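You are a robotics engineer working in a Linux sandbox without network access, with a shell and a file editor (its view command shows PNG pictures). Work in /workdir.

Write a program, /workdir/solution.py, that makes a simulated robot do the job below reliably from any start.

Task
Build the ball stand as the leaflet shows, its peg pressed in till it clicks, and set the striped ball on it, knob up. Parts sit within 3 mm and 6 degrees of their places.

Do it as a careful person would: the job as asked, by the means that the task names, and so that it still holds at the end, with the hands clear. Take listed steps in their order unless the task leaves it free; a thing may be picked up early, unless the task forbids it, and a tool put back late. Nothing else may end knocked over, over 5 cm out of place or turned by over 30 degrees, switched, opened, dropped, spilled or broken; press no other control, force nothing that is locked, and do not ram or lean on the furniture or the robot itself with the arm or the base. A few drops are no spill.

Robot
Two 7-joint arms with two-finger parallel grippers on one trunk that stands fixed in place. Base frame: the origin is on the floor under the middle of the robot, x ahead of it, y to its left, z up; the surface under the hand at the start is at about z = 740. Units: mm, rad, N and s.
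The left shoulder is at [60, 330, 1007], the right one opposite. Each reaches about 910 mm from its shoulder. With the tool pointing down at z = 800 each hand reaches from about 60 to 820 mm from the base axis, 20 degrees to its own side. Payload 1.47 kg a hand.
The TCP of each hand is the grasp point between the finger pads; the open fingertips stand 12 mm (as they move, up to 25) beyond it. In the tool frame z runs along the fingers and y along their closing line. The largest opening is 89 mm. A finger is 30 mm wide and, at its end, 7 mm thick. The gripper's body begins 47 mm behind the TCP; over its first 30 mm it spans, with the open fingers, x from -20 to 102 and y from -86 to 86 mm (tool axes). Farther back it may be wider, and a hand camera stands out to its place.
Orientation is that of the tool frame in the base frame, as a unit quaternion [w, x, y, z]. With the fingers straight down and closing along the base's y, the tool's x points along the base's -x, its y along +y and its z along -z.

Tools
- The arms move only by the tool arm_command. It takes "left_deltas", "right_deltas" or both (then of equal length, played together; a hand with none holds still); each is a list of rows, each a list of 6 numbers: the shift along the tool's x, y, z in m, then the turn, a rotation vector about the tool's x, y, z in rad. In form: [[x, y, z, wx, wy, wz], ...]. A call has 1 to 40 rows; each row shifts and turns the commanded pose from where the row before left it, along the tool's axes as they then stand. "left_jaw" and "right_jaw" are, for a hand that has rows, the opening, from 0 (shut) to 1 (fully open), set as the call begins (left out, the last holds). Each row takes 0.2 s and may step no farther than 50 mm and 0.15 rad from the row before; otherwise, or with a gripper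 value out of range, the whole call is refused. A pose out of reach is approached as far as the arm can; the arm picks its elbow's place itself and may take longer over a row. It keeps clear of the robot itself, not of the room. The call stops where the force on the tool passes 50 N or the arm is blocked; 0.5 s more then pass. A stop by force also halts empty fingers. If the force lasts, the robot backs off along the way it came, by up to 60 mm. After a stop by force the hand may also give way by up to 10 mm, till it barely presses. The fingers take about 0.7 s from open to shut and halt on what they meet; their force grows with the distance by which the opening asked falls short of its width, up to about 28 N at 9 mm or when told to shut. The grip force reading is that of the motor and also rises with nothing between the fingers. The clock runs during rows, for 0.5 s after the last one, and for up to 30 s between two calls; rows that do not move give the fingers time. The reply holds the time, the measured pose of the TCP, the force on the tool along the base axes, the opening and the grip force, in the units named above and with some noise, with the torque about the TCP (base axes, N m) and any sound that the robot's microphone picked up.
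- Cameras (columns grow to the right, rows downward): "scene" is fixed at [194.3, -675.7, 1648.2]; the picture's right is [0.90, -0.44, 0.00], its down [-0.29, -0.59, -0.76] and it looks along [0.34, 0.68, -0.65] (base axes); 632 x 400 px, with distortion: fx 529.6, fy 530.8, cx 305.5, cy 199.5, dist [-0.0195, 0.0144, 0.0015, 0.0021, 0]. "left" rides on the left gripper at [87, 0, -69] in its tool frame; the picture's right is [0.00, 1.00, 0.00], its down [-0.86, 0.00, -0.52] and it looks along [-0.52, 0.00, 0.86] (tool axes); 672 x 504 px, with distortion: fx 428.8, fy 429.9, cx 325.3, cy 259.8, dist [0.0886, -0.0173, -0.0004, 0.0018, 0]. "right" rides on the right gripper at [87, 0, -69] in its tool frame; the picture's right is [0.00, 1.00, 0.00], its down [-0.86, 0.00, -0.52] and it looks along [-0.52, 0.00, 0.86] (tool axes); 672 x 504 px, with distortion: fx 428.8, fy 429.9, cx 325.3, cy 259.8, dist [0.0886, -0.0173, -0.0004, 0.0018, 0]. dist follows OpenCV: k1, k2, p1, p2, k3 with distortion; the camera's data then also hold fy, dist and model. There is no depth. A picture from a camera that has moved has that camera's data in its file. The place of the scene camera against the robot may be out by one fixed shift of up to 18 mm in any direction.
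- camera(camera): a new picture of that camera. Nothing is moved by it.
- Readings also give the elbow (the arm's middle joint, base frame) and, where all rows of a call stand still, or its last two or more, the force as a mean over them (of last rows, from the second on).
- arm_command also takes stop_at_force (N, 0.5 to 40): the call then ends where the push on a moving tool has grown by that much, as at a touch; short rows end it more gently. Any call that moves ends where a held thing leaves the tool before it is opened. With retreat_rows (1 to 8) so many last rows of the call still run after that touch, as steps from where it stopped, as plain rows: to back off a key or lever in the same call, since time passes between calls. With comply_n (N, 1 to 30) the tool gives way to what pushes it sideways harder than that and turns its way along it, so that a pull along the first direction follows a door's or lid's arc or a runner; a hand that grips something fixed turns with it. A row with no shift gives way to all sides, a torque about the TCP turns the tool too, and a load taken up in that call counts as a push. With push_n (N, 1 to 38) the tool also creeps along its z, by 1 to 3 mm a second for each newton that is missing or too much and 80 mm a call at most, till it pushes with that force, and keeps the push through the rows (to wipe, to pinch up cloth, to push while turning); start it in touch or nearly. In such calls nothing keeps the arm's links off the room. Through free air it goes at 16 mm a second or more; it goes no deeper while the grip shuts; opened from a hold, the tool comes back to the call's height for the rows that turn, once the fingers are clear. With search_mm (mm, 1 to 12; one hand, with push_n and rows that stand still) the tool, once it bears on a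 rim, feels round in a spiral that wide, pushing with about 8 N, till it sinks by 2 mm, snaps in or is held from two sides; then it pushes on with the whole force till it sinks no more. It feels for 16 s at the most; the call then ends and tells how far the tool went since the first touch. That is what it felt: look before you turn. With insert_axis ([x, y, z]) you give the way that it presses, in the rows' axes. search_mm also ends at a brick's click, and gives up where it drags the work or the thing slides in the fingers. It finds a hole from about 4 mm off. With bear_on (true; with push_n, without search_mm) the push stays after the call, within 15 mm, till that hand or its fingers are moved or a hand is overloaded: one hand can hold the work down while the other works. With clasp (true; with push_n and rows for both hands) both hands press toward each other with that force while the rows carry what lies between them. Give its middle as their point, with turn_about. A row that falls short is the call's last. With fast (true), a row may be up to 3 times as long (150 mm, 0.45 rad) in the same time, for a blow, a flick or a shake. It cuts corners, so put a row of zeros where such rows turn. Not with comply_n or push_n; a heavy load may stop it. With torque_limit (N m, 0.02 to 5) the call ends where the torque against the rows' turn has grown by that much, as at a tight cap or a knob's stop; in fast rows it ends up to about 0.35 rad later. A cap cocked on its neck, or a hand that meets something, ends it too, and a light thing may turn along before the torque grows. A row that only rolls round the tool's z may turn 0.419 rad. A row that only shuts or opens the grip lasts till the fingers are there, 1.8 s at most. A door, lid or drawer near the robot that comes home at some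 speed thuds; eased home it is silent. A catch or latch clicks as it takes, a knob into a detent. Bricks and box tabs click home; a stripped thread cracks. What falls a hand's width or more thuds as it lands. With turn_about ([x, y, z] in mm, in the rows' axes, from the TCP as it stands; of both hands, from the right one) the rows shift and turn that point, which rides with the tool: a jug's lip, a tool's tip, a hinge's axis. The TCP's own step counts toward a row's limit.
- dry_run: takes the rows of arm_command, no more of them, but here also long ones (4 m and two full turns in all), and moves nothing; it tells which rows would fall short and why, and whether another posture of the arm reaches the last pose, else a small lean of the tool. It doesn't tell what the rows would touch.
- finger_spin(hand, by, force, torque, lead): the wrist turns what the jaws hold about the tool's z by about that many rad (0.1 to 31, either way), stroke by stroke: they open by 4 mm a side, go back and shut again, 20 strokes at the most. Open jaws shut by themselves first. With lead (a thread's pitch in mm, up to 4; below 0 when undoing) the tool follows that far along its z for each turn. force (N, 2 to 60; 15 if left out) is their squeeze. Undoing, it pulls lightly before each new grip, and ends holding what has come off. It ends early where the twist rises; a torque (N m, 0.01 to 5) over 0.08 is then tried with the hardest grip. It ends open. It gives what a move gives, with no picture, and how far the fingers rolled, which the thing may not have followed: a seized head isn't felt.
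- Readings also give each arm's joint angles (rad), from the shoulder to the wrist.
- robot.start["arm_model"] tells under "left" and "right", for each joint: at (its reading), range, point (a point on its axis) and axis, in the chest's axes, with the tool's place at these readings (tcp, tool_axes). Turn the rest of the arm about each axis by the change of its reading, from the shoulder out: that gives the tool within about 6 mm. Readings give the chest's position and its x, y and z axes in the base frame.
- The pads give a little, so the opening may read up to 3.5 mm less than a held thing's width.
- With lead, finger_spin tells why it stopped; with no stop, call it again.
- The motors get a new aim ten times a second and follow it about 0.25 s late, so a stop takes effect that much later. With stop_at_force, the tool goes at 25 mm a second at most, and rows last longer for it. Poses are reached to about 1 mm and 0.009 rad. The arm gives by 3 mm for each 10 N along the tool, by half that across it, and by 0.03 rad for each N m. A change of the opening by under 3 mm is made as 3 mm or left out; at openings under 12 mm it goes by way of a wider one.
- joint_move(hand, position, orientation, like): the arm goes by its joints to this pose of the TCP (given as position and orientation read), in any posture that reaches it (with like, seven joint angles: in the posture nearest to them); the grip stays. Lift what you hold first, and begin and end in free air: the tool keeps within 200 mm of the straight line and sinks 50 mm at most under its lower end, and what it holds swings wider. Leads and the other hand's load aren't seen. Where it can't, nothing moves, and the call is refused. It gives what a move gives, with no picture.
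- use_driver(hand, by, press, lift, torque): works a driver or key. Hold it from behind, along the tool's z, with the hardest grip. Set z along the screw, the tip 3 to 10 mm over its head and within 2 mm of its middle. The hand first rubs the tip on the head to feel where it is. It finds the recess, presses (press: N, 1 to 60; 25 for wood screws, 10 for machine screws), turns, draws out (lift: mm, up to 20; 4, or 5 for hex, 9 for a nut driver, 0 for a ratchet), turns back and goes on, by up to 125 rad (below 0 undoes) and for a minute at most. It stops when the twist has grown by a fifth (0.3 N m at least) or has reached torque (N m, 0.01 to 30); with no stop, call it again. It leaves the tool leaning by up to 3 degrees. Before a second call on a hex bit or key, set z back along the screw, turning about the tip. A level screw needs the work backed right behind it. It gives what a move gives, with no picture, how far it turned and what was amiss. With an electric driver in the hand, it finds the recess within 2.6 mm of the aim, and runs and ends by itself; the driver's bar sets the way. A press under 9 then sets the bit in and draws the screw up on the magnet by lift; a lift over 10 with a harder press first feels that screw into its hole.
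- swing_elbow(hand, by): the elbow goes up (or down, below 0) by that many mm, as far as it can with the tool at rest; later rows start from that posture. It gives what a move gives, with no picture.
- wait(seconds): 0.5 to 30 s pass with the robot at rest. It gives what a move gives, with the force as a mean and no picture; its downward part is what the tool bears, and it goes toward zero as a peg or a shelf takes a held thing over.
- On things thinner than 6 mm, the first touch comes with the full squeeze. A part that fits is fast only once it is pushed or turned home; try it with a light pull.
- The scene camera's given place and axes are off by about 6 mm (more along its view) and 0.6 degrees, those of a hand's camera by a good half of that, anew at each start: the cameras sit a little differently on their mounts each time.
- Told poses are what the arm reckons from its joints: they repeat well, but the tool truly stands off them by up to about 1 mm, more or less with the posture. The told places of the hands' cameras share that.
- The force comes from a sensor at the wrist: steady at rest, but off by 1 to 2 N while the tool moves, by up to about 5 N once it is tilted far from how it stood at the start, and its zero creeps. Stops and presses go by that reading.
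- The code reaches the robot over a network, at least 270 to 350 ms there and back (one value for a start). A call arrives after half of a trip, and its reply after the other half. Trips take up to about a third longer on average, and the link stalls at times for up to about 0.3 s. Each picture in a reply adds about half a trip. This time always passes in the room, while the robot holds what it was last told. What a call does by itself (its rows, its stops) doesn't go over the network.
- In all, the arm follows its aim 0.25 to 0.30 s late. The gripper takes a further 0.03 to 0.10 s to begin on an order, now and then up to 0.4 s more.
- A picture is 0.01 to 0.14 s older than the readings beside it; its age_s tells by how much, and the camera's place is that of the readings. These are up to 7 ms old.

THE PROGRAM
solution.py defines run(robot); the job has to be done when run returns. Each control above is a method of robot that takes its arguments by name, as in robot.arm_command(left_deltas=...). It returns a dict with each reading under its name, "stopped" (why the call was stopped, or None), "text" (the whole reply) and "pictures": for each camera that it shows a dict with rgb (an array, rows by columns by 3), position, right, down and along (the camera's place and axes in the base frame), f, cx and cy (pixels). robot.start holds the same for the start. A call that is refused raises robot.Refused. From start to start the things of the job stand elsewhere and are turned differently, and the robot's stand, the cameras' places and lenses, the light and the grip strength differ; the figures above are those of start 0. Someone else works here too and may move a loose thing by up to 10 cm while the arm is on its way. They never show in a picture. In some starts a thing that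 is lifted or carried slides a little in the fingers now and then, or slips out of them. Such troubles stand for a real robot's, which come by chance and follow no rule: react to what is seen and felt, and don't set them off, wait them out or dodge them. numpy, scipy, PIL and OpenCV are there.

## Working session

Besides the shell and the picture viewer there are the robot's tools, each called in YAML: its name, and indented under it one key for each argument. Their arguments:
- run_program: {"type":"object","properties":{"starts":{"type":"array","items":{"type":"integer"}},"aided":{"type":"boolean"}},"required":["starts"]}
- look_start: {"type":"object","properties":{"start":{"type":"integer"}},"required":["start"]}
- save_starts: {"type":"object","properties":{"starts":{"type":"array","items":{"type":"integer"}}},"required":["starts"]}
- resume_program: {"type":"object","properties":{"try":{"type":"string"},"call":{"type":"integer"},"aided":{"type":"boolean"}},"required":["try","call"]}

Start 0 reads:
time_s: 0.0
left_position: [397.5, 237.8, 1046.8]
left_orientation: [-0.001, -0.001, 1.0, 0.001]
left_wrist_force: [0.0, 0.0, 0.0]
left_moment: [0.0, 0.0, 0.0]
left_opening: 88.8
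left_grip_force: 0.0
left_joint angles: [1.326, -0.689, -0.777, 2.208, -0.464, 1.478, -2.416]
left_elbow: [58.0, 492.0, 1257.0]
right_position: [485.5, -621.0, 986.6]
right_orientation: [-0.001, -0.001, 1.0, 0.001]
right_wrist_force: [0.0, 0.0, 0.0]
right_moment: [0.0, 0.0, 0.0]
right_opening: 88.8
right_grip_force: 0.1
right_joint angles: [-0.127, 0.161, -0.508, 1.812, 0.086, 1.192, 2.478]
right_elbow: [148.1, -367.1, 1288.9]
chest position: [-0.1, 0.1, 1007.1]
chest axes: [[1.0, 0.0, 0.0], [0.0, 1.0, 0.0], [0.0, 0.0, 1.0]]
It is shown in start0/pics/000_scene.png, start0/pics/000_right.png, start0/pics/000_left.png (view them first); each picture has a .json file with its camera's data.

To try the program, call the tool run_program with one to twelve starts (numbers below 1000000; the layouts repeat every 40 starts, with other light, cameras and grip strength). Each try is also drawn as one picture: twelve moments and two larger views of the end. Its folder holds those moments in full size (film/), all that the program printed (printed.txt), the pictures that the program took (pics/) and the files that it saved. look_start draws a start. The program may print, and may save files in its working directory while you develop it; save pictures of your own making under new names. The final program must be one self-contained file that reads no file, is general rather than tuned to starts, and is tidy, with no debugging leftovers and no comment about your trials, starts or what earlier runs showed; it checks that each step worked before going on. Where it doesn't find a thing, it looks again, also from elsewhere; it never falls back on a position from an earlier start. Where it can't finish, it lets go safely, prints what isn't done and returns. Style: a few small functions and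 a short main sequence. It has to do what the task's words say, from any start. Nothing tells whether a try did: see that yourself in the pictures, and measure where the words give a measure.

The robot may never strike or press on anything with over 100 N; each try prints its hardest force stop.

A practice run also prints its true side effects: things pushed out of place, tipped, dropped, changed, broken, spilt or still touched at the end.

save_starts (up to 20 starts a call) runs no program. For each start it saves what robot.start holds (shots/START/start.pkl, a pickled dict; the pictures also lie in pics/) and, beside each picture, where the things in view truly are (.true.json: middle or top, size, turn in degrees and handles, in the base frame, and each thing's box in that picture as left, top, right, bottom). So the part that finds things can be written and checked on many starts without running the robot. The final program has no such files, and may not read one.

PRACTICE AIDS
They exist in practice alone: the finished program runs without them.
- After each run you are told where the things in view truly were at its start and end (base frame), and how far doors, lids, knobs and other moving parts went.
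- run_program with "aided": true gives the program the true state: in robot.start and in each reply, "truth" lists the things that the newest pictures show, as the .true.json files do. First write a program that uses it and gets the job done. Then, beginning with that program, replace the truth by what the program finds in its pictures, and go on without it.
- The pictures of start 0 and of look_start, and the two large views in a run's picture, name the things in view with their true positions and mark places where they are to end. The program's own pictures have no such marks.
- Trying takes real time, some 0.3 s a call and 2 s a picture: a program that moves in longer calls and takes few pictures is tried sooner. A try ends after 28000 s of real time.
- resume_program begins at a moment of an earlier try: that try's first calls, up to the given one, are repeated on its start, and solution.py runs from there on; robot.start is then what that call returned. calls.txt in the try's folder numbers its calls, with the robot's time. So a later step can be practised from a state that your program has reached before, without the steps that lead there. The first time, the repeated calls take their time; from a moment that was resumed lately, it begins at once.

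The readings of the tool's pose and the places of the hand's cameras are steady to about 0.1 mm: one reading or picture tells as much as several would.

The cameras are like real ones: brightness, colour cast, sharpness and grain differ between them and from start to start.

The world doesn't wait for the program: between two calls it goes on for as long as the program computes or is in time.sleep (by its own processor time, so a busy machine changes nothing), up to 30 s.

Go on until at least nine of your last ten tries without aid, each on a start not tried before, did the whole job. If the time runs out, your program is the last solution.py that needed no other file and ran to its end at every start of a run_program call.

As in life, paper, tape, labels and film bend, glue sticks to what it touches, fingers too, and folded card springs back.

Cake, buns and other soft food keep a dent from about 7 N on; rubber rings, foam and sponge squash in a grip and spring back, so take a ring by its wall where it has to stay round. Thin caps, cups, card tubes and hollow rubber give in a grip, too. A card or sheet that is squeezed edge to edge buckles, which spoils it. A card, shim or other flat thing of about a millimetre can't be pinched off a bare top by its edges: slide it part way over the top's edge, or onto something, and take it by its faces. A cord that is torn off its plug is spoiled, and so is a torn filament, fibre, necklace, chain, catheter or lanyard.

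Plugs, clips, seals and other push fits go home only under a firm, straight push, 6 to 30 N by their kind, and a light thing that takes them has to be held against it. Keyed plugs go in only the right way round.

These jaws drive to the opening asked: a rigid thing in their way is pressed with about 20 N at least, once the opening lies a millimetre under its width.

```bash
cd /workdir; ls -laR . | head -50; cat start0/pics/*.json; nproc; free -g; python3 -c "import cv2, scipy, numpy; print(cv2.__version__, scipy.__version__, numpy.__version__)"
```

```text
.:
total 16
drwxr-xr-x  4 agent agent 4096 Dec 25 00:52 .
drwxr-xr-x 22 root  root  4096 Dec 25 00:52 ..
drwxr-xr-x  2 agent agent 4096 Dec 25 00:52 pics
drwxr-xr-x  3 agent agent 4096 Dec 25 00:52 start0

./pics:
total 8
drwxr-xr-x 2 agent agent 4096 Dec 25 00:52 .
drwxr-xr-x 4 agent agent 4096 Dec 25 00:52 ..

./start0:
total 12
drwxr-xr-x 3 agent agent 4096 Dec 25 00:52 .
drwxr-xr-x 4 agent agent 4096 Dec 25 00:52 ..
drwxr-xr-x 2 agent agent 4096 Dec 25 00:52 pics

./start0/pics:
total 1044
drwxr-xr-x 2 agent agent   4096 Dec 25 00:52 .
drwxr-xr-x 3 agent agent   4096 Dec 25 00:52 ..
-rw-r--r-- 1 agent agent    271 Jan  1  1970 000_left.json
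-rw-r--r-- 1 agent agent 337306 Jan  1  1970 000_left.png
-rw-r--r-- 1 agent agent    273 Jan  1  1970 000_right.json
-rw-r--r-- 1 agent agent 375483 Jan  1  1970 000_right.png
-rw-r--r-- 1 agent agent    275 Jan  1  1970 000_scene.json
-rw-r--r-- 1 agent agent 330720 Jan  1  1970 000_scene.png
{"position": [310.7, 236.6, 1116.3], "right": [-0.0034, 1.0, 0.0026], "down": [0.8564, 0.0015, 0.5162], "along": [0.5162, 0.004, -0.8564], "f": 428.8, "cx": 325.3, "cy": 259.8, "fy": 429.9, "dist": [0.0886, -0.0173, -0.0004, 0.0018, 0], "model": "radial", "age_s": 0.019}{"position": [398.8, -621.7, 1056.2], "right": [-0.0037, 1.0, 0.0026], "down": [0.8562, 0.0017, 0.5166], "along": [0.5165, 0.0042, -0.8562], "f": 428.8, "cx": 325.3, "cy": 259.8, "fy": 429.9, "dist": [0.0886, -0.0173, -0.0004, 0.0018, 0], "model": "radial", "age_s": 0.035}{"position": [194.3, -675.7, 1648.2], "right": [0.8963, -0.4434, 0.0], "down": [-0.2898, -0.5859, -0.7567], "along": [0.3355, 0.6783, -0.6537], "f": 529.6, "cx": 305.5, "cy": 199.5, "fy": 530.8, "dist": [-0.0195, 0.0144, 0.0015, 0.0021, 0], "model": "radial", "age_s": 0.033}2
               total        used        free      shared  buff/cache   available
Mem:               3           0           3           0           0           3
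Swap:              0           0           0
4.12.0 1.16.1 2.3.5
```

View /workdir/start0/pics/000_scene.png

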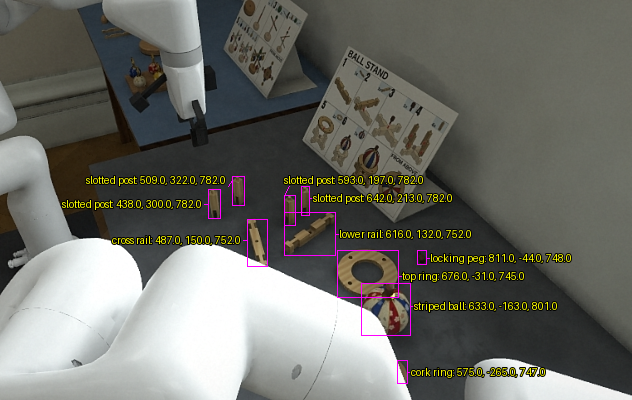

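View /workdir/start0/pics/000_right.png

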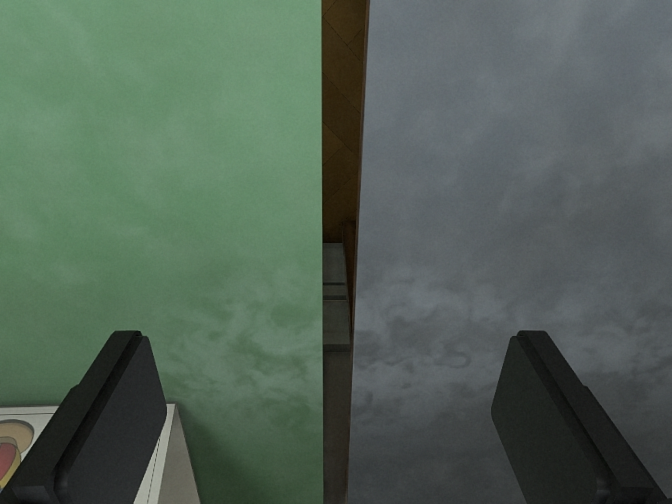

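View /workdir/start0/pics/000_left.png

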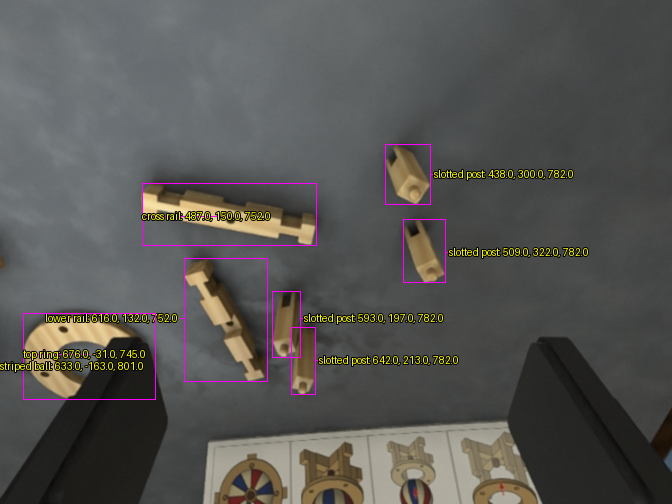

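save_starts:
  starts: [0,1,2,3,4,5,6,7,8,9,10,11,12,13,14,15,16,17,18,19]

```text
shots/0: start.pkl, pics/000_scene.true.json, pics/000_right.true.json, pics/000_left.true.json
shots/1: start.pkl, pics/000_scene.true.json, pics/000_right.true.json, pics/000_left.true.json
shots/2: start.pkl, pics/000_scene.true.json, pics/000_right.true.json, pics/000_left.true.json
shots/3: start.pkl, pics/000_scene.true.json, pics/000_right.true.json, pics/000_left.true.json
shots/4: start.pkl, pics/000_scene.true.json, pics/000_right.true.json, pics/000_left.true.json
shots/5: start.pkl, pics/000_scene.true.json, pics/000_right.true.json, pics/000_left.true.json
shots/6: start.pkl, pics/000_scene.true.json, pics/000_right.true.json, pics/000_left.true.json
shots/7: start.pkl, pics/000_scene.true.json, pics/000_right.true.json, pics/000_left.true.json
shots/8: start.pkl, pics/000_scene.true.json, pics/000_right.true.json, pics/000_left.true.json
shots/9: start.pkl, pics/000_scene.true.json, pics/000_right.true.json, pics/000_left.true.json
shots/10: start.pkl, pics/000_scene.true.json, pics/000_right.true.json, pics/000_left.true.json
shots/11: start.pkl, pics/000_scene.true.json, pics/000_right.true.json, pics/000_left.true.json
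shots/12: start.pkl, pics/000_scene.true.json, pics/000_right.true.json, pics/000_left.true.json
shots/13: start.pkl, pics/000_scene.true.json, pics/000_right.true.json, pics/000_left.true.json
shots/14: start.pkl, pics/000_scene.true.json, pics/000_right.true.json, pics/000_left.true.json
shots/15: start.pkl, pics/000_scene.true.json, pics/000_right.true.json, pics/000_left.true.json
shots/16: start.pkl, pics/000_scene.true.json, pics/000_right.true.json, pics/000_left.true.json
shots/17: start.pkl, pics/000_scene.true.json, pics/000_right.true.json, pics/000_left.true.json
shots/18: start.pkl, pics/000_scene.true.json, pics/000_right.true.json, pics/000_left.true.json
shots/19: start.pkl, pics/000_scene.true.json, pics/000_right.true.json, pics/000_left.true.json
```

look_start:
  start: 1

```text
time_s: 0.0
left_position: [350.9, 605.2, 1020.3]
left_orientation: [0.0, 0.0, 1.0, 0.0]
left_wrist_force: [0.0, 0.0, 0.0]
left_moment: [0.0, 0.0, 0.0]
left_opening: 88.8
left_grip_force: 0.0
left_joint angles: [-0.92, -0.265, 0.145, 2.159, 0.04, 1.246, 2.349]
left_elbow: [50.0, 304.0, 1303.0]
right_position: [368.8, -132.5, 1082.5]
right_orientation: [0.0, 0.001, 1.0, 0.0]
right_wrist_force: [0.0, 0.0, 0.0]
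right_moment: [0.0, 0.0, 0.0]
right_opening: 88.8
right_grip_force: 0.0
right_joint angles: [1.052, -0.414, -0.382, 2.08, -0.152, 1.449, -2.423]
right_elbow: [41.0, -402.9, 1294.9]
chest position: [0.2, 0.1, 1007.0]
chest axes: [[1.0, -0.0004, 0.0], [0.0004, 1.0, 0.0], [0.0, 0.0, 1.0]]
pictures: runs/002_start1/pics/000_scene.png, runs/002_start1/pics/000_right.png, runs/002_start1/pics/000_left.png
```

```bash
cd /workdir; ls shots/0 shots/0/pics; cat shots/0/pics/*.true.json; python3 -c "
import pickle
d=pickle.load(open('shots/0/start.pkl','rb'))
for k,v in d.items():
    if k=='pictures':
        for c,p in v.items(): print(c,{a:(b if a!='rgb' else b.shape) for a,b in p.items()})
    else: print(k,repr(v))
"
```

```text
shots/0:
pics
start.pkl

shots/0/pics:
000_left.json
000_left.png
000_left.true.json
000_right.json
000_right.png
000_right.true.json
000_scene.json
000_scene.png
000_scene.true.json
{"time_s": 0.0, "things": [{"name": "lower rail", "centre": [616.0, 132.0, 752.0], "size": [152.0, 20.0, 24.0], "yaw": 19.0, "tilt": 0, "foot_top_z": [740.0, 764.0], "box": [184, 258, 267, 381]}, {"name": "cross rail", "centre": [487.0, 150.0, 752.0], "size": [152.0, 20.0, 24.0], "yaw": 78.0, "tilt": 0, "foot_top_z": [740.0, 764.0], "box": [142, 183, 316, 245]}, {"name": "slotted post", "centre": [593.0, 197.0, 782.0], "size": [18.0, 18.0, 84.0], "yaw": 15.0, "tilt": 0, "foot_top_z": [740.0, 824.0], "box": [272, 291, 300, 357]}, {"name": "slotted post", "centre": [438.0, 300.0, 782.0], "size": [18.0, 18.0, 84.0], "yaw": -117.0, "tilt": 0, "foot_top_z": [740.0, 824.0], "box": [385, 144, 430, 204]}, {"name": "slotted post", "centre": [642.0, 213.0, 782.0], "size": [18.0, 18.0, 84.0], "yaw": -109.0, "tilt": 0, "foot_top_z": [740.0, 824.0], "box": [291, 327, 315, 394]}, {"name":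 "slotted post", "centre": [509.0, 322.0, 782.0], "size": [18.0, 18.0, 84.0], "yaw": 32.0, "tilt": 0, "foot_top_z": [740.0, 824.0], "box": [403, 219, 445, 282]}, {"name": "top ring", "centre": [676.0, -31.0, 745.0], "size": [134.0, 134.0, 10.0], "yaw": -166.0, "tilt": 0, "foot_top_z": [740.0, 750.0], "box": [23, 313, 155, 399]}, {"name": "striped ball", "centre": [633.0, -163.0, 801.0], "size": [96.0, 96.0, 122.0], "yaw": 1.0, "tilt": 0, "foot_top_z": [740.0, 862.0], "box": [-27, 334, -17, 383]}, {"name": "locking peg", "centre": [811.0, -44.0, 748.0], "size": [16.0, 16.0, 34.0], "yaw": -109.0, "tilt": 91, "foot_top_z": [740.0, 756.0]}, {"name": "cork ring", "centre": [575.0, -265.0, 747.0], "size": [72.0, 72.0, 14.0], "yaw": -90.0, "tilt": 0, "foot_top_z": [740.0, 754.0]}]}{"time_s": 0.0, "things": [{"name": "lower rail", "centre": [616.0, 132.0, 752.0], "size": [152.0, 20.0, 24.0], "yaw": 19.0, "tilt": 0, "foot_top_z": [740.0, 764.0]}, {"name": "cross rail", "centre": [487.0, 150.0, 752.0], "size": [152.0, 20.0, 24.0], "yaw": 78.0, "tilt": 0, "foot_top_z": [740.0, 764.0]}, {"name": "slotted post", "centre": [593.0, 197.0, 782.0], "size": [18.0, 18.0, 84.0], "yaw": 15.0, "tilt": 0, "foot_top_z": [740.0, 824.0]}, {"name": "slotted post", "centre": [438.0, 300.0, 782.0], "size": [18.0, 18.0, 84.0], "yaw": -117.0, "tilt": 0, "foot_top_z": [740.0, 824.0]}, {"name": "slotted post", "centre": [642.0, 213.0, 782.0], "size": [18.0, 18.0, 84.0], "yaw": -109.0, "tilt": 0, "foot_top_z": [740.0, 824.0]}, {"name": "slotted post", "centre": [509.0, 322.0, 782.0], "size": [18.0, 18.0, 84.0], "yaw": 32.0, "tilt": 0, "foot_top_z": [740.0, 824.0]}, {"name": "top ring", "centre": [676.0, -31.0, 745.0], "size": [134.0, 134.0, 10.0], "yaw": -166.0, "tilt": 0, "foot_top_z": [740.0, 750.0]},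 {"name": "striped ball", "centre": [633.0, -163.0, 801.0], "size": [96.0, 96.0, 122.0], "yaw": 1.0, "tilt": 0, "foot_top_z": [740.0, 862.0]}, {"name": "locking peg", "centre": [811.0, -44.0, 748.0], "size": [16.0, 16.0, 34.0], "yaw": -109.0, "tilt": 91, "foot_top_z": [740.0, 756.0]}, {"name": "cork ring", "centre": [575.0, -265.0, 747.0], "size": [72.0, 72.0, 14.0], "yaw": -90.0, "tilt": 0, "foot_top_z": [740.0, 754.0]}]}{"time_s": 0.0, "things": [{"name": "lower rail", "centre": [616.0, 132.0, 752.0], "size": [152.0, 20.0, 24.0], "yaw": 19.0, "tilt": 0, "foot_top_z": [740.0, 764.0], "box": [284, 212, 335, 255]}, {"name": "cross rail", "centre": [487.0, 150.0, 752.0], "size": [152.0, 20.0, 24.0], "yaw": 78.0, "tilt": 0, "foot_top_z": [740.0, 764.0], "box": [247, 219, 267, 266]}, {"name": "slotted post", "centre": [593.0, 197.0, 782.0], "size": [18.0, 18.0, 84.0], "yaw": 15.0, "tilt": 0, "foot_top_z": [740.0, 824.0], "box": [284, 195, 295, 225]}, {"name": "slotted post", "centre": [438.0, 300.0, 782.0], "size": [18.0, 18.0, 84.0], "yaw": -117.0, "tilt": 0, "foot_top_z": [740.0, 824.0], "box": [208, 189, 220, 218]}, {"name": "slotted post", "centre": [642.0, 213.0, 782.0], "size": [18.0, 18.0, 84.0], "yaw": -109.0, "tilt": 0, "foot_top_z": [740.0, 824.0], "box": [301, 186, 309, 215]}, {"name": "slotted post", "centre": [509.0, 322.0, 782.0], "size": [18.0, 18.0, 84.0], "yaw": 32.0, "tilt": 0, "foot_top_z": [740.0, 824.0], "box": [232, 176, 244, 205]}, {"name": "top ring", "centre": [676.0, -31.0, 745.0], "size": [134.0, 134.0, 10.0], "yaw": -166.0, "tilt": 0, "foot_top_z": [740.0, 750.0], "box": [337, 250, 398, 297]}, {"name": "striped ball", "centre": [633.0, -163.0, 801.0], "size": [96.0, 96.0, 122.0], "yaw": 1.0, "tilt": 0, "foot_top_z": [740.0, 862.0], "box": [361, 283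, 410, 335]}, {"name": "locking peg", "centre": [811.0, -44.0, 748.0], "size": [16.0, 16.0, 34.0], "yaw": -109.0, "tilt": 91, "foot_top_z": [740.0, 756.0], "box": [417, 250, 426, 264]}, {"name": "cork ring", "centre": [575.0, -265.0, 747.0], "size": [72.0, 72.0, 14.0], "yaw": -90.0, "tilt": 0, "foot_top_z": [740.0, 754.0], "box": [397, 360, 407, 383]}]}stopped None
text 'time_s: 0.0\nleft_position: [397.5, 237.8, 1046.8]\nleft_orientation: [-0.001, -0.001, 1.0, 0.001]\nleft_wrist_force: [0.0, 0.0, 0.0]\nleft_moment: [0.0, 0.0, 0.0]\nleft_opening: 88.8\nleft_grip_force: 0.0\nleft_joint angles: [1.326, -0.689, -0.777, 2.208, -0.464, 1.478, -2.416]\nleft_elbow: [58.0, 492.0, 1257.0]\nright_position: [485.5, -621.0, 986.6]\nright_orientation: [-0.001, -0.001, 1.0, 0.001]\nright_wrist_force: [0.0, 0.0, 0.0]\nright_moment: [0.0, 0.0, 0.0]\nright_opening: 88.8\nright_grip_force: 0.1\nright_joint angles: [-0.127, 0.161, -0.508, 1.812, 0.086, 1.192, 2.478]\nright_elbow: [148.1, -367.1, 1288.9]\nchest position: [-0.1, 0.1, 1007.1]\nchest axes: [[1.0, 0.0, 0.0], [0.0, 1.0, 0.0], [0.0, 0.0, 1.0]]'
time_s 0.0
left_position [397.5, 237.8, 1046.8]
left_orientation [-0.001, -0.001, 1.0, 0.001]
left_wrist_force [0.0, 0.0, 0.0]
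left_moment [0.0, 0.0, 0.0]
left_opening 88.8
left_grip_force 0.0
left_joint angles [1.326, -0.689, -0.777, 2.208, -0.464, 1.478, -2.416]
left_elbow [58.0, 492.0, 1257.0]
right_position [485.5, -621.0, 986.6]
right_orientation [-0.001, -0.001, 1.0, 0.001]
right_wrist_force [0.0, 0.0, 0.0]
right_moment [0.0, 0.0, 0.0]
right_opening 88.8
right_grip_force 0.1
right_joint angles [-0.127, 0.161, -0.508, 1.812, 0.086, 1.192, 2.478]
right_elbow [148.1, -367.1, 1288.9]
chest position [-0.1, 0.1, 1007.1]
chest axes [[1.0, 0.0, 0.0], [0.0, 1.0, 0.0], [0.0, 0.0, 1.0]]
scene {'position': array([ 194.3, -675.7, 1648.2]), 'right': array([ 0.8963, -0.4434,  0.    ]), 'down': array([-0.2898, -0.5859, -0.7567]), 'along': array([ 0.3355,  0.6783, -0.6537]), 'f': 529.6, 'cx': 305.5, 'cy': 199.5, 'fy': 530.8, 'dist': array([-0.0195,  0.0144,  0.0015,  0.0021,  0.    ]), 'model': 'radial', 'age_s': 0.033, 'rgb': (400, 632, 3)}
right {'position': array([ 398.8, -621.7, 1056.2]), 'right': array([-0.0037,  1.    ,  0.0026]), 'down': array([0.8562, 0.0017, 0.5166]), 'along': array([ 0.5165,  0.0042, -0.8562]), 'f': 428.8, 'cx': 325.3, 'cy': 259.8, 'fy': 429.9, 'dist': array([ 0.0886, -0.0173, -0.0004,  0.0018,  0.    ]), 'model': 'radial', 'age_s': 0.035, 'rgb': (504, 672, 3)}
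left {'position': array([ 310.7,  236.6, 1116.3]), 'right': array([-0.0034,  1.    ,  0.0026]), 'down': array([0.8564, 0.0015, 0.5162]), 'along': array([ 0.5162,  0.004 , -0.8564]), 'f': 428.8, 'cx': 325.3, 'cy': 259.8, 'fy': 429.9, 'dist': array([ 0.0886, -0.0173, -0.0004,  0.0018,  0.    ]), 'model': 'radial', 'age_s': 0.019, 'rgb': (504, 672, 3)}
arm_model {'left': {'at': [1.32575, -0.68906, -0.77702, 2.20767, -0.46461, 1.47864, -2.41588], 'range': [[-3.05433, 3.05433], [-2.02458, 2.05949], [-3.05433, 3.05433], [-0.05236, 3.15905], [-3.05433, 3.05433], [-1.65806, 3.10669], [-3.05433, 3.05433]], 'point': [[60.0, 330.0, 0.0], [60.0, 330.0, 0.0], [14.8, 510.7, 226.2], [57.5, 491.6, 250.0], [340.9, 287.5, 286.5], [340.9, 287.5, 286.5], [397.7, 237.4, 189.3]], 'axis': [[0.0, 0.0, -1.0], [0.9701, 0.2427, 0.0], [0.1543, -0.6168, -0.7719], [0.5603, 0.698, -0.4458], [-0.746, 0.6592, 0.0946], [0.6622, 0.7493, 0.0003], [0.0018, -0.0019, 1.0]], 'slides': [False, False, False, False, False, False, False], 'tcp': [397.4, 237.7, 39.5], 'tool_axes': [[-1.0, -0.0019, 0.0018], [-0.0019, 1.0, 0.0019], [-0.0018, 0.0019, -1.0]]}, 'right': {'at': [-0.12741, 0.16074, -0.50824, 1.81148, 0.085, 1.19276, 2.47767], 'range': [[-3.05433, 3.05433], [-2.02458, 2.05949], [-3.05433, 3.05433], [-0.05236, 3.15905], [-3.05433, 3.05433], [-1.65806, 3.10669], [-3.05433, 3.05433]], 'point': [[60.0, -330.0, 0.0], [60.0, -330.0, 0.0], [106.5, -336.0, 289.2], [148.2, -367.1, 281.9], [425.7, -574.9, 226.5], [425.7, -574.9, 226.5], [485.6, -621.4, 129.4]], 'axis': [[0.0, 0.0, 1.0], [0.1272, 0.9919, 0.0], [0.1588, -0.0204, 0.9871], [0.5876, 0.8054, -0.0779], [0.7327, -0.5705, -0.371], [0.6146, 0.7888, 0.0009], [-0.0011, 0.002, -1.0]], 'slides': [False, False, False, False, False, False, False], 'tcp': [485.4, -621.1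, -20.4], 'tool_axes': [[-1.0, -0.002, 0.0011], [-0.002, 1.0, 0.002], [-0.0011, 0.002, -1.0]]}}
```

View /workdir/runs/002_start1/pics/000_scene.png

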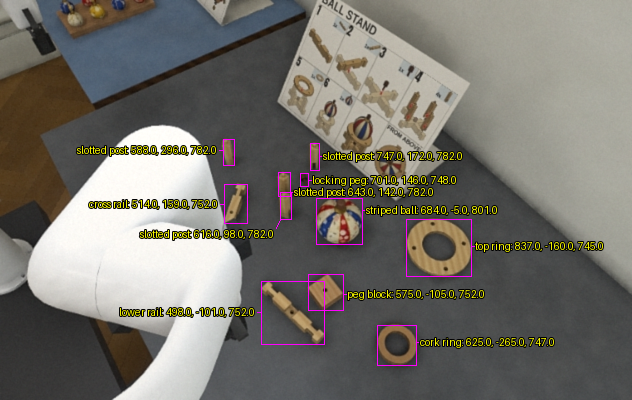

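View /workdir/runs/002_start1/pics/000_right.png

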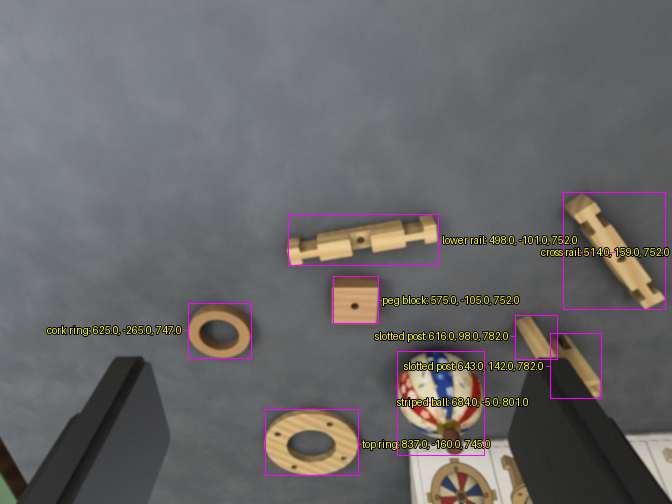

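save_starts:
  starts: [20,21,22,23,24,25,26,27,28,29,30,31,32,33,34,35,36,37,38,39]

```text
shots/20: start.pkl, pics/000_scene.true.json, pics/000_right.true.json, pics/000_left.true.json
shots/21: start.pkl, pics/000_scene.true.json, pics/000_right.true.json, pics/000_left.true.json
shots/22: start.pkl, pics/000_scene.true.json, pics/000_right.true.json, pics/000_left.true.json
shots/23: start.pkl, pics/000_scene.true.json, pics/000_right.true.json, pics/000_left.true.json
shots/24: start.pkl, pics/000_scene.true.json, pics/000_right.true.json, pics/000_left.true.json
shots/25: start.pkl, pics/000_scene.true.json, pics/000_right.true.json, pics/000_left.true.json
shots/26: start.pkl, pics/000_scene.true.json, pics/000_right.true.json, pics/000_left.true.json
shots/27: start.pkl, pics/000_scene.true.json, pics/000_right.true.json, pics/000_left.true.json
shots/28: start.pkl, pics/000_scene.true.json, pics/000_right.true.json, pics/000_left.true.json
shots/29: start.pkl, pics/000_scene.true.json, pics/000_right.true.json, pics/000_left.true.json
shots/30: start.pkl, pics/000_scene.true.json, pics/000_right.true.json, pics/000_left.true.json
shots/31: start.pkl, pics/000_scene.true.json, pics/000_right.true.json, pics/000_left.true.json
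shots/32: start.pkl, pics/000_scene.true.json, pics/000_right.true.json, pics/000_left.true.json
shots/33: start.pkl, pics/000_scene.true.json, pics/000_right.true.json, pics/000_left.true.json
shots/34: start.pkl, pics/000_scene.true.json, pics/000_right.true.json, pics/000_left.true.json
shots/35: start.pkl, pics/000_scene.true.json, pics/000_right.true.json, pics/000_left.true.json
shots/36: start.pkl, pics/000_scene.true.json, pics/000_right.true.json, pics/000_left.true.json
shots/37: start.pkl, pics/000_scene.true.json, pics/000_right.true.json, pics/000_left.true.json
shots/38: start.pkl, pics/000_scene.true.json, pics/000_right.true.json, pics/000_left.true.json
shots/39: start.pkl, pics/000_scene.true.json, pics/000_right.true.json, pics/000_left.true.json
```

```bash
cd /workdir; python3 -c "
import json,pickle
for s in range(20):
    d=pickle.load(open(f'shots/{s}/start.pkl','rb'))
    print('---',s,d['left_position'],d['right_position'],d['pictures']['scene']['position'], d['chest position'])
    t={}
    for c in ['scene','left','right']:
        for x in json.load(open(f'shots/{s}/pics/000_{c}.true.json'))['things']:
            t[(x['name'],tuple(x['centre']))]=x
    for x in t.values():
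        print('  ',x['name'],x['centre'],x['size'],x['yaw'],x['tilt'],x['foot_top_z'],{k:v for k,v in x.items() if k not in ('name','centre','size','yaw','tilt','foot_top_z','box')})
" | head -150
```

```text
--- 0 [397.5, 237.8, 1046.8] [485.5, -621.0, 986.6] [ 194.3 -675.7 1648.2] [-0.1, 0.1, 1007.1]
   lower rail [616.0, 132.0, 752.0] [152.0, 20.0, 24.0] 19.0 0 [740.0, 764.0] {}
   cross rail [487.0, 150.0, 752.0] [152.0, 20.0, 24.0] 78.0 0 [740.0, 764.0] {}
   slotted post [593.0, 197.0, 782.0] [18.0, 18.0, 84.0] 15.0 0 [740.0, 824.0] {}
   slotted post [438.0, 300.0, 782.0] [18.0, 18.0, 84.0] -117.0 0 [740.0, 824.0] {}
   slotted post [642.0, 213.0, 782.0] [18.0, 18.0, 84.0] -109.0 0 [740.0, 824.0] {}
   slotted post [509.0, 322.0, 782.0] [18.0, 18.0, 84.0] 32.0 0 [740.0, 824.0] {}
   top ring [676.0, -31.0, 745.0] [134.0, 134.0, 10.0] -166.0 0 [740.0, 750.0] {}
   striped ball [633.0, -163.0, 801.0] [96.0, 96.0, 122.0] 1.0 0 [740.0, 862.0] {}
   locking peg [811.0, -44.0, 748.0] [16.0, 16.0, 34.0] -109.0 91 [740.0, 756.0] {}
   cork ring [575.0, -265.0, 747.0] [72.0, 72.0, 14.0] -90.0 0 [740.0, 754.0] {}
--- 1 [350.9, 605.2, 1020.3] [368.8, -132.5, 1082.5] [ 341.7 -370.4 1628.1] [0.2, 0.1, 1007.0]
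   lower rail [498.0, -101.0, 752.0] [152.0, 20.0, 24.0] -79.0 0 [740.0, 764.0] {}
   cross rail [514.0, 159.0, 752.0] [152.0, 20.0, 24.0] 43.0 0 [740.0, 764.0] {}
   slotted post [643.0, 142.0, 782.0] [18.0, 18.0, 84.0] 17.0 0 [740.0, 824.0] {}
   slotted post [747.0, 172.0, 782.0] [18.0, 18.0, 84.0] -118.0 0 [740.0, 824.0] {}
   slotted post [616.0, 98.0, 782.0] [18.0, 18.0, 84.0] -55.0 0 [740.0, 824.0] {}
   slotted post [588.0, 296.0, 782.0] [18.0, 18.0, 84.0] -33.0 0 [740.0, 824.0] {}
   top ring [837.0, -160.0, 745.0] [134.0, 134.0, 10.0] -119.0 0 [740.0, 750.0] {}
   striped ball [684.0, -5.0, 801.0] [96.0, 96.0, 122.0] 112.0 0 [740.0, 862.0] {}
   locking peg [701.0, 146.0, 748.0] [16.0, 16.0, 34.0] 72.0 91 [740.0, 756.0] {}
   peg block [575.0, -105.0, 752.0] [50.0, 50.0, 24.0] -90.0 0 [740.0, 764.0] {}
   cork ring [625.0, -265.0, 747.0] [72.0, 72.0, 14.0] -90.0 0 [740.0, 754.0] {}
--- 2 [433.9, 161.2, 1057.8] [508.6, -292.1, 989.1] [ 366.8  972.8 1615.3] [0.2, -0.1, 1007.0]
   lower rail [561.0, -73.0, 752.0] [152.0, 20.0, 24.0] -92.0 0 [740.0, 764.0] {}
   cross rail [445.0, -89.0, 752.0] [152.0, 20.0, 24.0] -5.0 0 [740.0, 764.0] {}
   slotted post [475.0, -24.0, 782.0] [18.0, 18.0, 84.0] 1.0 0 [740.0, 824.0] {}
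   slotted post [539.0, 34.0, 782.0] [18.0, 18.0, 84.0] -113.0 0 [740.0, 824.0] {}
   slotted post [657.0, 107.0, 782.0] [18.0, 18.0, 84.0] -101.0 0 [740.0, 824.0] {}
   slotted post [619.0, 35.0, 782.0] [18.0, 18.0, 84.0] -38.0 0 [740.0, 824.0] {}
   top ring [811.0, -189.0, 745.0] [134.0, 134.0, 10.0] -157.0 0 [740.0, 750.0] {}
   striped ball [809.0, -183.0, 799.0] [96.0, 96.0, 122.0] -52.0 32 [715.0, 883.0] {}
   locking peg [422.0, -159.0, 748.0] [16.0, 16.0, 34.0] -15.0 91 [740.0, 756.0] {}
   peg block [525.0, -255.0, 752.0] [50.0, 50.0, 24.0] -90.0 0 [740.0, 764.0] {}
   cork ring [575.0, -415.0, 747.0] [72.0, 72.0, 14.0] -90.0 0 [740.0, 754.0] {}
--- 3 [490.8, 210.9, 984.8] [441.6, -138.9, 993.1] [ 228.9  -24.6 1784.8] [-0.1, -0.1, 1007.0]
   lower rail [439.0, 30.0, 752.0] [152.0, 20.0, 24.0] -13.0 0 [740.0, 764.0] {}
   cross rail [558.0, 333.0, 752.0] [152.0, 20.0, 24.0] -17.0 0 [740.0, 764.0] {}
   slotted post [557.0, 178.0, 782.0] [18.0, 18.0, 84.0] 11.0 0 [740.0, 824.0] {}
   slotted post [459.0, 144.0, 782.0] [18.0, 18.0, 84.0] -92.0 0 [740.0, 824.0] {}
   slotted post [520.0, 208.0, 782.0] [18.0, 18.0, 84.0] -78.0 0 [740.0, 824.0] {}
   slotted post [518.0, 143.0, 782.0] [18.0, 18.0, 84.0] -25.0 0 [740.0, 824.0] {}
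   top ring [703.0, -203.0, 745.0] [134.0, 134.0, 10.0] 177.0 0 [740.0, 750.0] {}
   striped ball [410.0, -238.0, 801.0] [96.0, 96.0, 122.0] -162.0 0 [740.0, 862.0] {}
   locking peg [683.0, -47.0, 748.0] [16.0, 16.0, 34.0] 43.0 91 [740.0, 756.0] {}
   peg block [525.0, -155.0, 752.0] [50.0, 50.0, 24.0] -90.0 0 [740.0, 764.0] {}
   cork ring [575.0, -315.0, 747.0] [72.0, 72.0, 14.0] -90.0 0 [740.0, 754.0] {}
   leaflet [814.0, 303.0, 873.0] [420.0, 193.0, 265.0] -97.0 0 [740.0, 1005.0] {}
--- 4 [427.1, 178.0, 1024.7] [413.5, -207.2, 1063.8] [ 295.2  766.4 1400.8] [0.1, -0.1, 1007.0]
   lower rail [475.0, -119.0, 752.0] [152.0, 20.0, 24.0] -121.0 0 [740.0, 764.0] {}
   cross rail [565.0, 233.0, 752.0] [152.0, 20.0, 24.0] 92.0 0 [740.0, 764.0] {}
   slotted post [612.0, 119.0, 782.0] [18.0, 18.0, 84.0] 22.0 0 [740.0, 824.0] {}
   slotted post [617.0, 199.0, 782.0] [18.0, 18.0, 84.0] -80.0 0 [740.0, 824.0] {}
   slotted post [672.0, 133.0, 782.0] [18.0, 18.0, 84.0] -87.0 0 [740.0, 824.0] {}
   slotted post [567.0, 103.0, 782.0] [18.0, 18.0, 84.0] -6.0 0 [740.0, 824.0] {}
   top ring [643.0, -21.0, 745.0] [134.0, 134.0, 10.0] 90.0 0 [740.0, 750.0] {}
   striped ball [745.0, -230.0, 801.0] [96.0, 96.0, 122.0] -23.0 0 [740.0, 862.0] {}
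   locking peg [640.0, -162.0, 748.0] [16.0, 16.0, 34.0] 70.0 91 [740.0, 756.0] {}
   peg block [575.0, -205.0, 752.0] [50.0, 50.0, 24.0] -90.0 0 [740.0, 764.0] {}
   cork ring [625.0, -365.0, 747.0] [72.0, 72.0, 14.0] -90.0 0 [740.0, 754.0] {}
--- 5 [400.9, 231.8, 1057.5] [485.8, -119.8, 1035.7] [ 237.   627.6 1453.7] [-0.0, -0.1, 1007.0]
   lower rail [549.0, 93.0, 752.0] [152.0, 20.0, 24.0] 135.0 0 [740.0, 764.0] {}
   cross rail [458.0, 279.0, 752.0] [152.0, 20.0, 24.0] 48.0 0 [740.0, 764.0] {}
   slotted post [644.0, 181.0, 782.0] [18.0, 18.0, 84.0] -25.0 0 [740.0, 824.0] {}
   slotted post [530.0, 380.0, 782.0] [18.0, 18.0, 84.0] -72.0 0 [740.0, 824.0] {}
   slotted post [552.0, 216.0, 782.0] [18.0, 18.0, 84.0] -84.0 0 [740.0, 824.0] {}
   slotted post [675.0, 227.0, 782.0] [18.0, 18.0, 84.0] 37.0 0 [740.0, 824.0] {}
   top ring [765.0, -83.0, 745.0] [134.0, 134.0, 10.0] -39.0 0 [740.0, 750.0] {}
   striped ball [383.0, -25.0, 801.0] [96.0, 96.0, 122.0] -71.0 0 [740.0, 862.0] {}
   locking peg [642.0, 116.0, 748.0] [16.0, 16.0, 34.0] 126.0 91 [740.0, 756.0] {}
   peg block [525.0, -55.0, 752.0] [50.0, 50.0, 24.0] -90.0 0 [740.0, 764.0] {}
   cork ring [575.0, -215.0, 747.0] [72.0, 72.0, 14.0] -90.0 0 [740.0, 754.0] {}
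--- 6 [357.5, 159.7, 1087.3] [378.7, -99.8, 1082.7] [ 467.   749.5 1508.9] [-0.1, 0.1, 1007.1]
   lower rail [437.0, 23.0, 752.0] [152.0, 20.0, 24.0] 171.0 0 [740.0, 764.0] {}
   cross rail [602.0, 322.0, 752.0] [152.0, 20.0, 24.0] -152.0 0 [740.0, 764.0] {}
   slotted post [593.0, 190.0, 782.0] [18.0, 18.0, 84.0] -19.0 0 [740.0, 824.0] {}
   slotted post [451.0, 253.0, 782.0] [18.0, 18.0, 84.0] -116.0 0 [740.0, 824.0] {}
   slotted post [514.0, 112.0, 782.0] [18.0, 18.0, 84.0] -59.0 0 [740.0, 824.0] {}
   slotted post [771.0, 121.0, 782.0] [18.0, 18.0, 84.0] 5.0 0 [740.0, 824.0] {}
   top ring [632.0, 85.0, 745.0] [134.0, 134.0, 10.0] 87.0 0 [740.0, 750.0] {}
   striped ball [662.0, -124.0, 801.0] [96.0, 96.0, 122.0] 155.0 0 [740.0, 862.0] {}
   locking peg [479.0, -261.0, 748.0] [16.0, 16.0, 34.0] -4.0 91 [740.0, 756.0] {}
   peg block [525.0, -155.0, 752.0] [50.0, 50.0, 24.0] -90.0 0 [740.0, 764.0] {}
   cork ring [575.0, -315.0, 747.0] [72.0, 72.0, 14.0] -90.0 0 [740.0, 754.0] {}
--- 7 [396.8, 238.6, 1073.5] [516.6, -91.6, 984.5] [ 300.4  685.1 1529.9] [0.1, -0.0, 1006.8]
   lower rail [603.0, 57.0, 752.0] [152.0, 20.0, 24.0] -10.0 0 [740.0, 764.0] {}
   cross rail [470.0, 363.0, 752.0] [152.0, 20.0, 24.0] 40.0 0 [740.0, 764.0] {}
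   slotted post [545.0, 182.0, 782.0] [18.0, 18.0, 84.0] -30.0 0 [740.0, 824.0] {}
   slotted post [573.0, 353.0, 782.0] [18.0, 18.0, 84.0] -108.0 0 [740.0, 824.0] {}
   slotted post [559.0, 224.0, 782.0] [18.0, 18.0, 84.0] -71.0 0 [740.0, 824.0] {}
   slotted post [626.0, 271.0, 782.0] [18.0, 18.0, 84.0] -28.0 0 [740.0, 824.0] {}
   top ring [737.0, -161.0, 745.0] [134.0, 134.0, 10.0] 108.0 0 [740.0, 750.0] {}
   striped ball [449.0, 80.0, 801.0] [96.0, 96.0, 122.0] -103.0 0 [740.0, 862.0] {}
   locking peg [594.0, 123.0, 748.0] [16.0, 16.0, 34.0] -163.0 91 [740.0, 756.0] {}
   peg block [525.0, -55.0, 752.0] [50.0, 50.0, 24.0] -90.0 0 [740.0, 764.0] {}
   cork ring [575.0, -215.0, 747.0] [72.0, 72.0, 14.0] -90.0 0 [740.0, 754.0] {}
--- 8 [455.0, 256.7, 987.6] [429.2, -171.9, 1063.4] [ -12.3 -304.6 1450.7] [-0.1, -0.1, 1006.8]
   lower rail [650.0, 97.0, 752.0] [152.0, 20.0, 24.0] -103.0 0 [740.0, 764.0] {}
   cross rail [488.0, 60.0, 752.0] [152.0, 20.0, 24.0] -68.0 0 [740.0, 764.0] {}
   slotted post [571.0, 155.0, 782.0] [18.0, 18.0, 84.0] -21.0 0 [740.0, 824.0] {}
   slotted post [543.0, 239.0, 782.0] [18.0, 18.0, 84.0] -116.0 0 [740.0, 824.0] {}
   slotted post [636.0, 209.0, 782.0] [18.0, 18.0, 84.0] -71.0 0 [740.0, 824.0] {}
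   slotted post [530.0, 369.0, 782.0] [18.0, 18.0, 84.0] -8.0 0 [740.0, 824.0] {}
   top ring [717.0, -127.0, 745.0] [134.0, 134.0, 10.0] -99.0 0 [740.0, 750.0] {}
   striped ball [575.0, -215.0, 809.0] [96.0, 96.0, 122.0] -90.0 0 [748.0, 870.0] {}
   locking peg [427.0, -223.0, 748.0] [16.0, 16.0, 34.0] 78.0 91 [740.0, 756.0] {}
   peg block [525.0, -55.0, 752.0] [50.0, 50.0, 24.0] -90.0 0 [740.0, 764.0] {}
   cork ring [575.0, -215.0, 747.0] [72.0, 72.0, 14.0] -90.0 0 [740.0, 754.0] {}
   leaflet [859.0, 275.0, 873.0] [420.0, 193.0, 265.0] -103.0 0 [740.0, 1005.0] {}
--- 9 [441.4, 269.9, 990.3] [430.4, -170.4, 995.4] [ 362.6 -409.1 1631.4] [-0.2, -0.1, 1007.0]
   lower rail [503.0, 24.0, 752.0] [152.0, 20.0, 24.0] 96.0 0 [740.0, 764.0] {}
   cross rail [550.0, 204.0, 752.0] [152.0, 20.0, 24.0] 95.0 0 [740.0, 764.0] {}
   slotted post [662.0, 104.0, 782.0] [18.0, 18.0, 84.0] -17.0 0 [740.0, 824.0] {}
   slotted post [495.0, 275.0, 782.0] [18.0, 18.0, 84.0] -81.0 0 [740.0, 824.0] {}
   slotted post [614.0, 237.0, 782.0] [18.0, 18.0, 84.0] -103.0 0 [740.0, 824.0] {}
   slotted post [728.0, 285.0, 782.0] [18.0, 18.0, 84.0] 4.0 0 [740.0, 824.0] {}
   top ring [733.0, -14.0, 745.0] [134.0, 134.0, 10.0] -104.0 0 [740.0, 750.0] {}
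   striped ball [645.0, -191.0, 783.0] [96.0, 96.0, 122.0] -33.0 111 [709.0, 857.0] {}
   locking peg [616.0, 0.0, 748.0] [16.0, 16.0, 34.0] 1.0 91 [740.0, 756.0] {}
   peg block [575.0, -105.0, 752.0] [50.0, 50.0, 24.0] -90.0 0 [740.0, 764.0] {}
   cork ring [625.0, -265.0, 747.0] [72.0, 72.0, 14.0] -90.0 0 [740.0, 754.0] {}
--- 10 [464.0, 286.3, 1019.8] [448.0, -116.9, 1028.9] [ 558.6 -509.  1446.8] [0.1, -0.1, 1006.9]
   lower rail [520.0, 206.0, 752.0] [152.0, 20.0, 24.0] -28.0 0 [740.0, 764.0] {}
   cross rail [548.0, 69.0, 752.0] [152.0, 20.0, 24.0] -83.0 0 [740.0, 764.0] {}
   slotted post [717.0, 172.0, 782.0] [18.0, 18.0, 84.0] 15.0 0 [740.0, 824.0] {}
   slotted post [504.0, 306.0, 782.0] [18.0, 18.0, 84.0] -81.0 0 [740.0, 824.0] {}
   slotted post [629.0, 124.0, 782.0] [18.0, 18.0, 84.0] -120.0 0 [740.0, 824.0] {}
   slotted post [678.0, 257.0, 782.0] [18.0, 18.0, 84.0] 3.0 0 [740.0, 824.0] {}
   top ring [802.0, -61.0, 745.0] [134.0, 134.0, 10.0] -1.0 0 [740.0, 750.0] {}
   striped ball [707.0, -135.0, 801.0] [96.0, 96.0, 122.0] -162.0 0 [740.0, 862.0] {}
   locking peg [466.0, -8.0, 748.0] [16.0, 16.0, 34.0] -6.0 91 [740.0, 756.0] {}
   peg block [575.0, -105.0, 752.0] [50.0, 50.0, 24.0] -90.0 0 [740.0, 764.0] {}
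   cork ring [625.0, -265.0, 747.0] [72.0, 72.0, 14.0] -90.0 0 [740.0, 754.0] {}
--- 11 [360.6, 152.1, 1083.6] [417.0, -200.5, 1085.4] [ 370.4  526.1 1590.5] [0.2, 0.0, 1007.0]
   lower rail [548.0, 120.0, 752.0] [152.0, 20.0, 24.0] -165.0 0 [740.0, 764.0] {}
   cross rail [607.0, -9.0, 752.0] [152.0, 20.0, 24.0] 15.0 0 [740.0, 764.0] {}
   slotted post [570.0, 48.0, 782.0] [18.0, 18.0, 84.0] 3.0 0 [740.0, 824.0] {}
   slotted post [450.0, 263.0, 782.0] [18.0, 18.0, 84.0] -122.0 0 [740.0, 824.0] {}
   slotted post [668.0, 70.0, 782.0] [18.0, 18.0, 84.0] -82.0 0 [740.0, 824.0] {}
   slotted post [676.0, 232.0, 782.0] [18.0, 18.0, 84.0] -18.0 0 [740.0, 824.0] {}
   top ring [711.0, -161.0, 745.0] [134.0, 134.0, 10.0] -63.0 0 [740.0, 750.0] {}
   striped ball [628.0, -359.0, 809.0] [96.0, 96.0, 122.0] -103.0 0 [748.0, 870.0] {}
   locking peg [435.0, -167.0, 748.0] [16.0, 16.0, 34.0] 22.0 91 [740.0, 756.0] {}
   peg block [525.0, -155.0, 752.0] [50.0, 50.0, 24.0] -90.0 0 [740.0, 764.0] {}
   cork ring [628.0, -359.0, 747.0] [72.0, 72.0, 14.0] -103.0 0 [740.0, 754.0] {}
--- 12 [483.4, 227.2, 995.1] [424.7, -183.7, 1034.6] [ 253.5  976.7 1626. ] [0.2, 0.0, 1006.9]
   lower rail [515.0, 29.0, 752.0] [152.0, 20.0, 24.0] -100.0 0 [740.0, 764.0] {}
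   cross rail [654.0, -17.0, 752.0] [152.0, 20.0, 24.0] -139.0 0 [740.0, 764.0] {}
   slotted post [519.0, 208.0, 782.0] [18.0, 18.0, 84.0] 10.0 0 [740.0, 824.0] {}
   slotted post [590.0, 167.0, 782.0] [18.0, 18.0, 84.0] -92.0 0 [740.0, 824.0] {}Exception ignored on flushing sys.stdout:
BrokenPipeError: [Errno 32] Broken pipe
```

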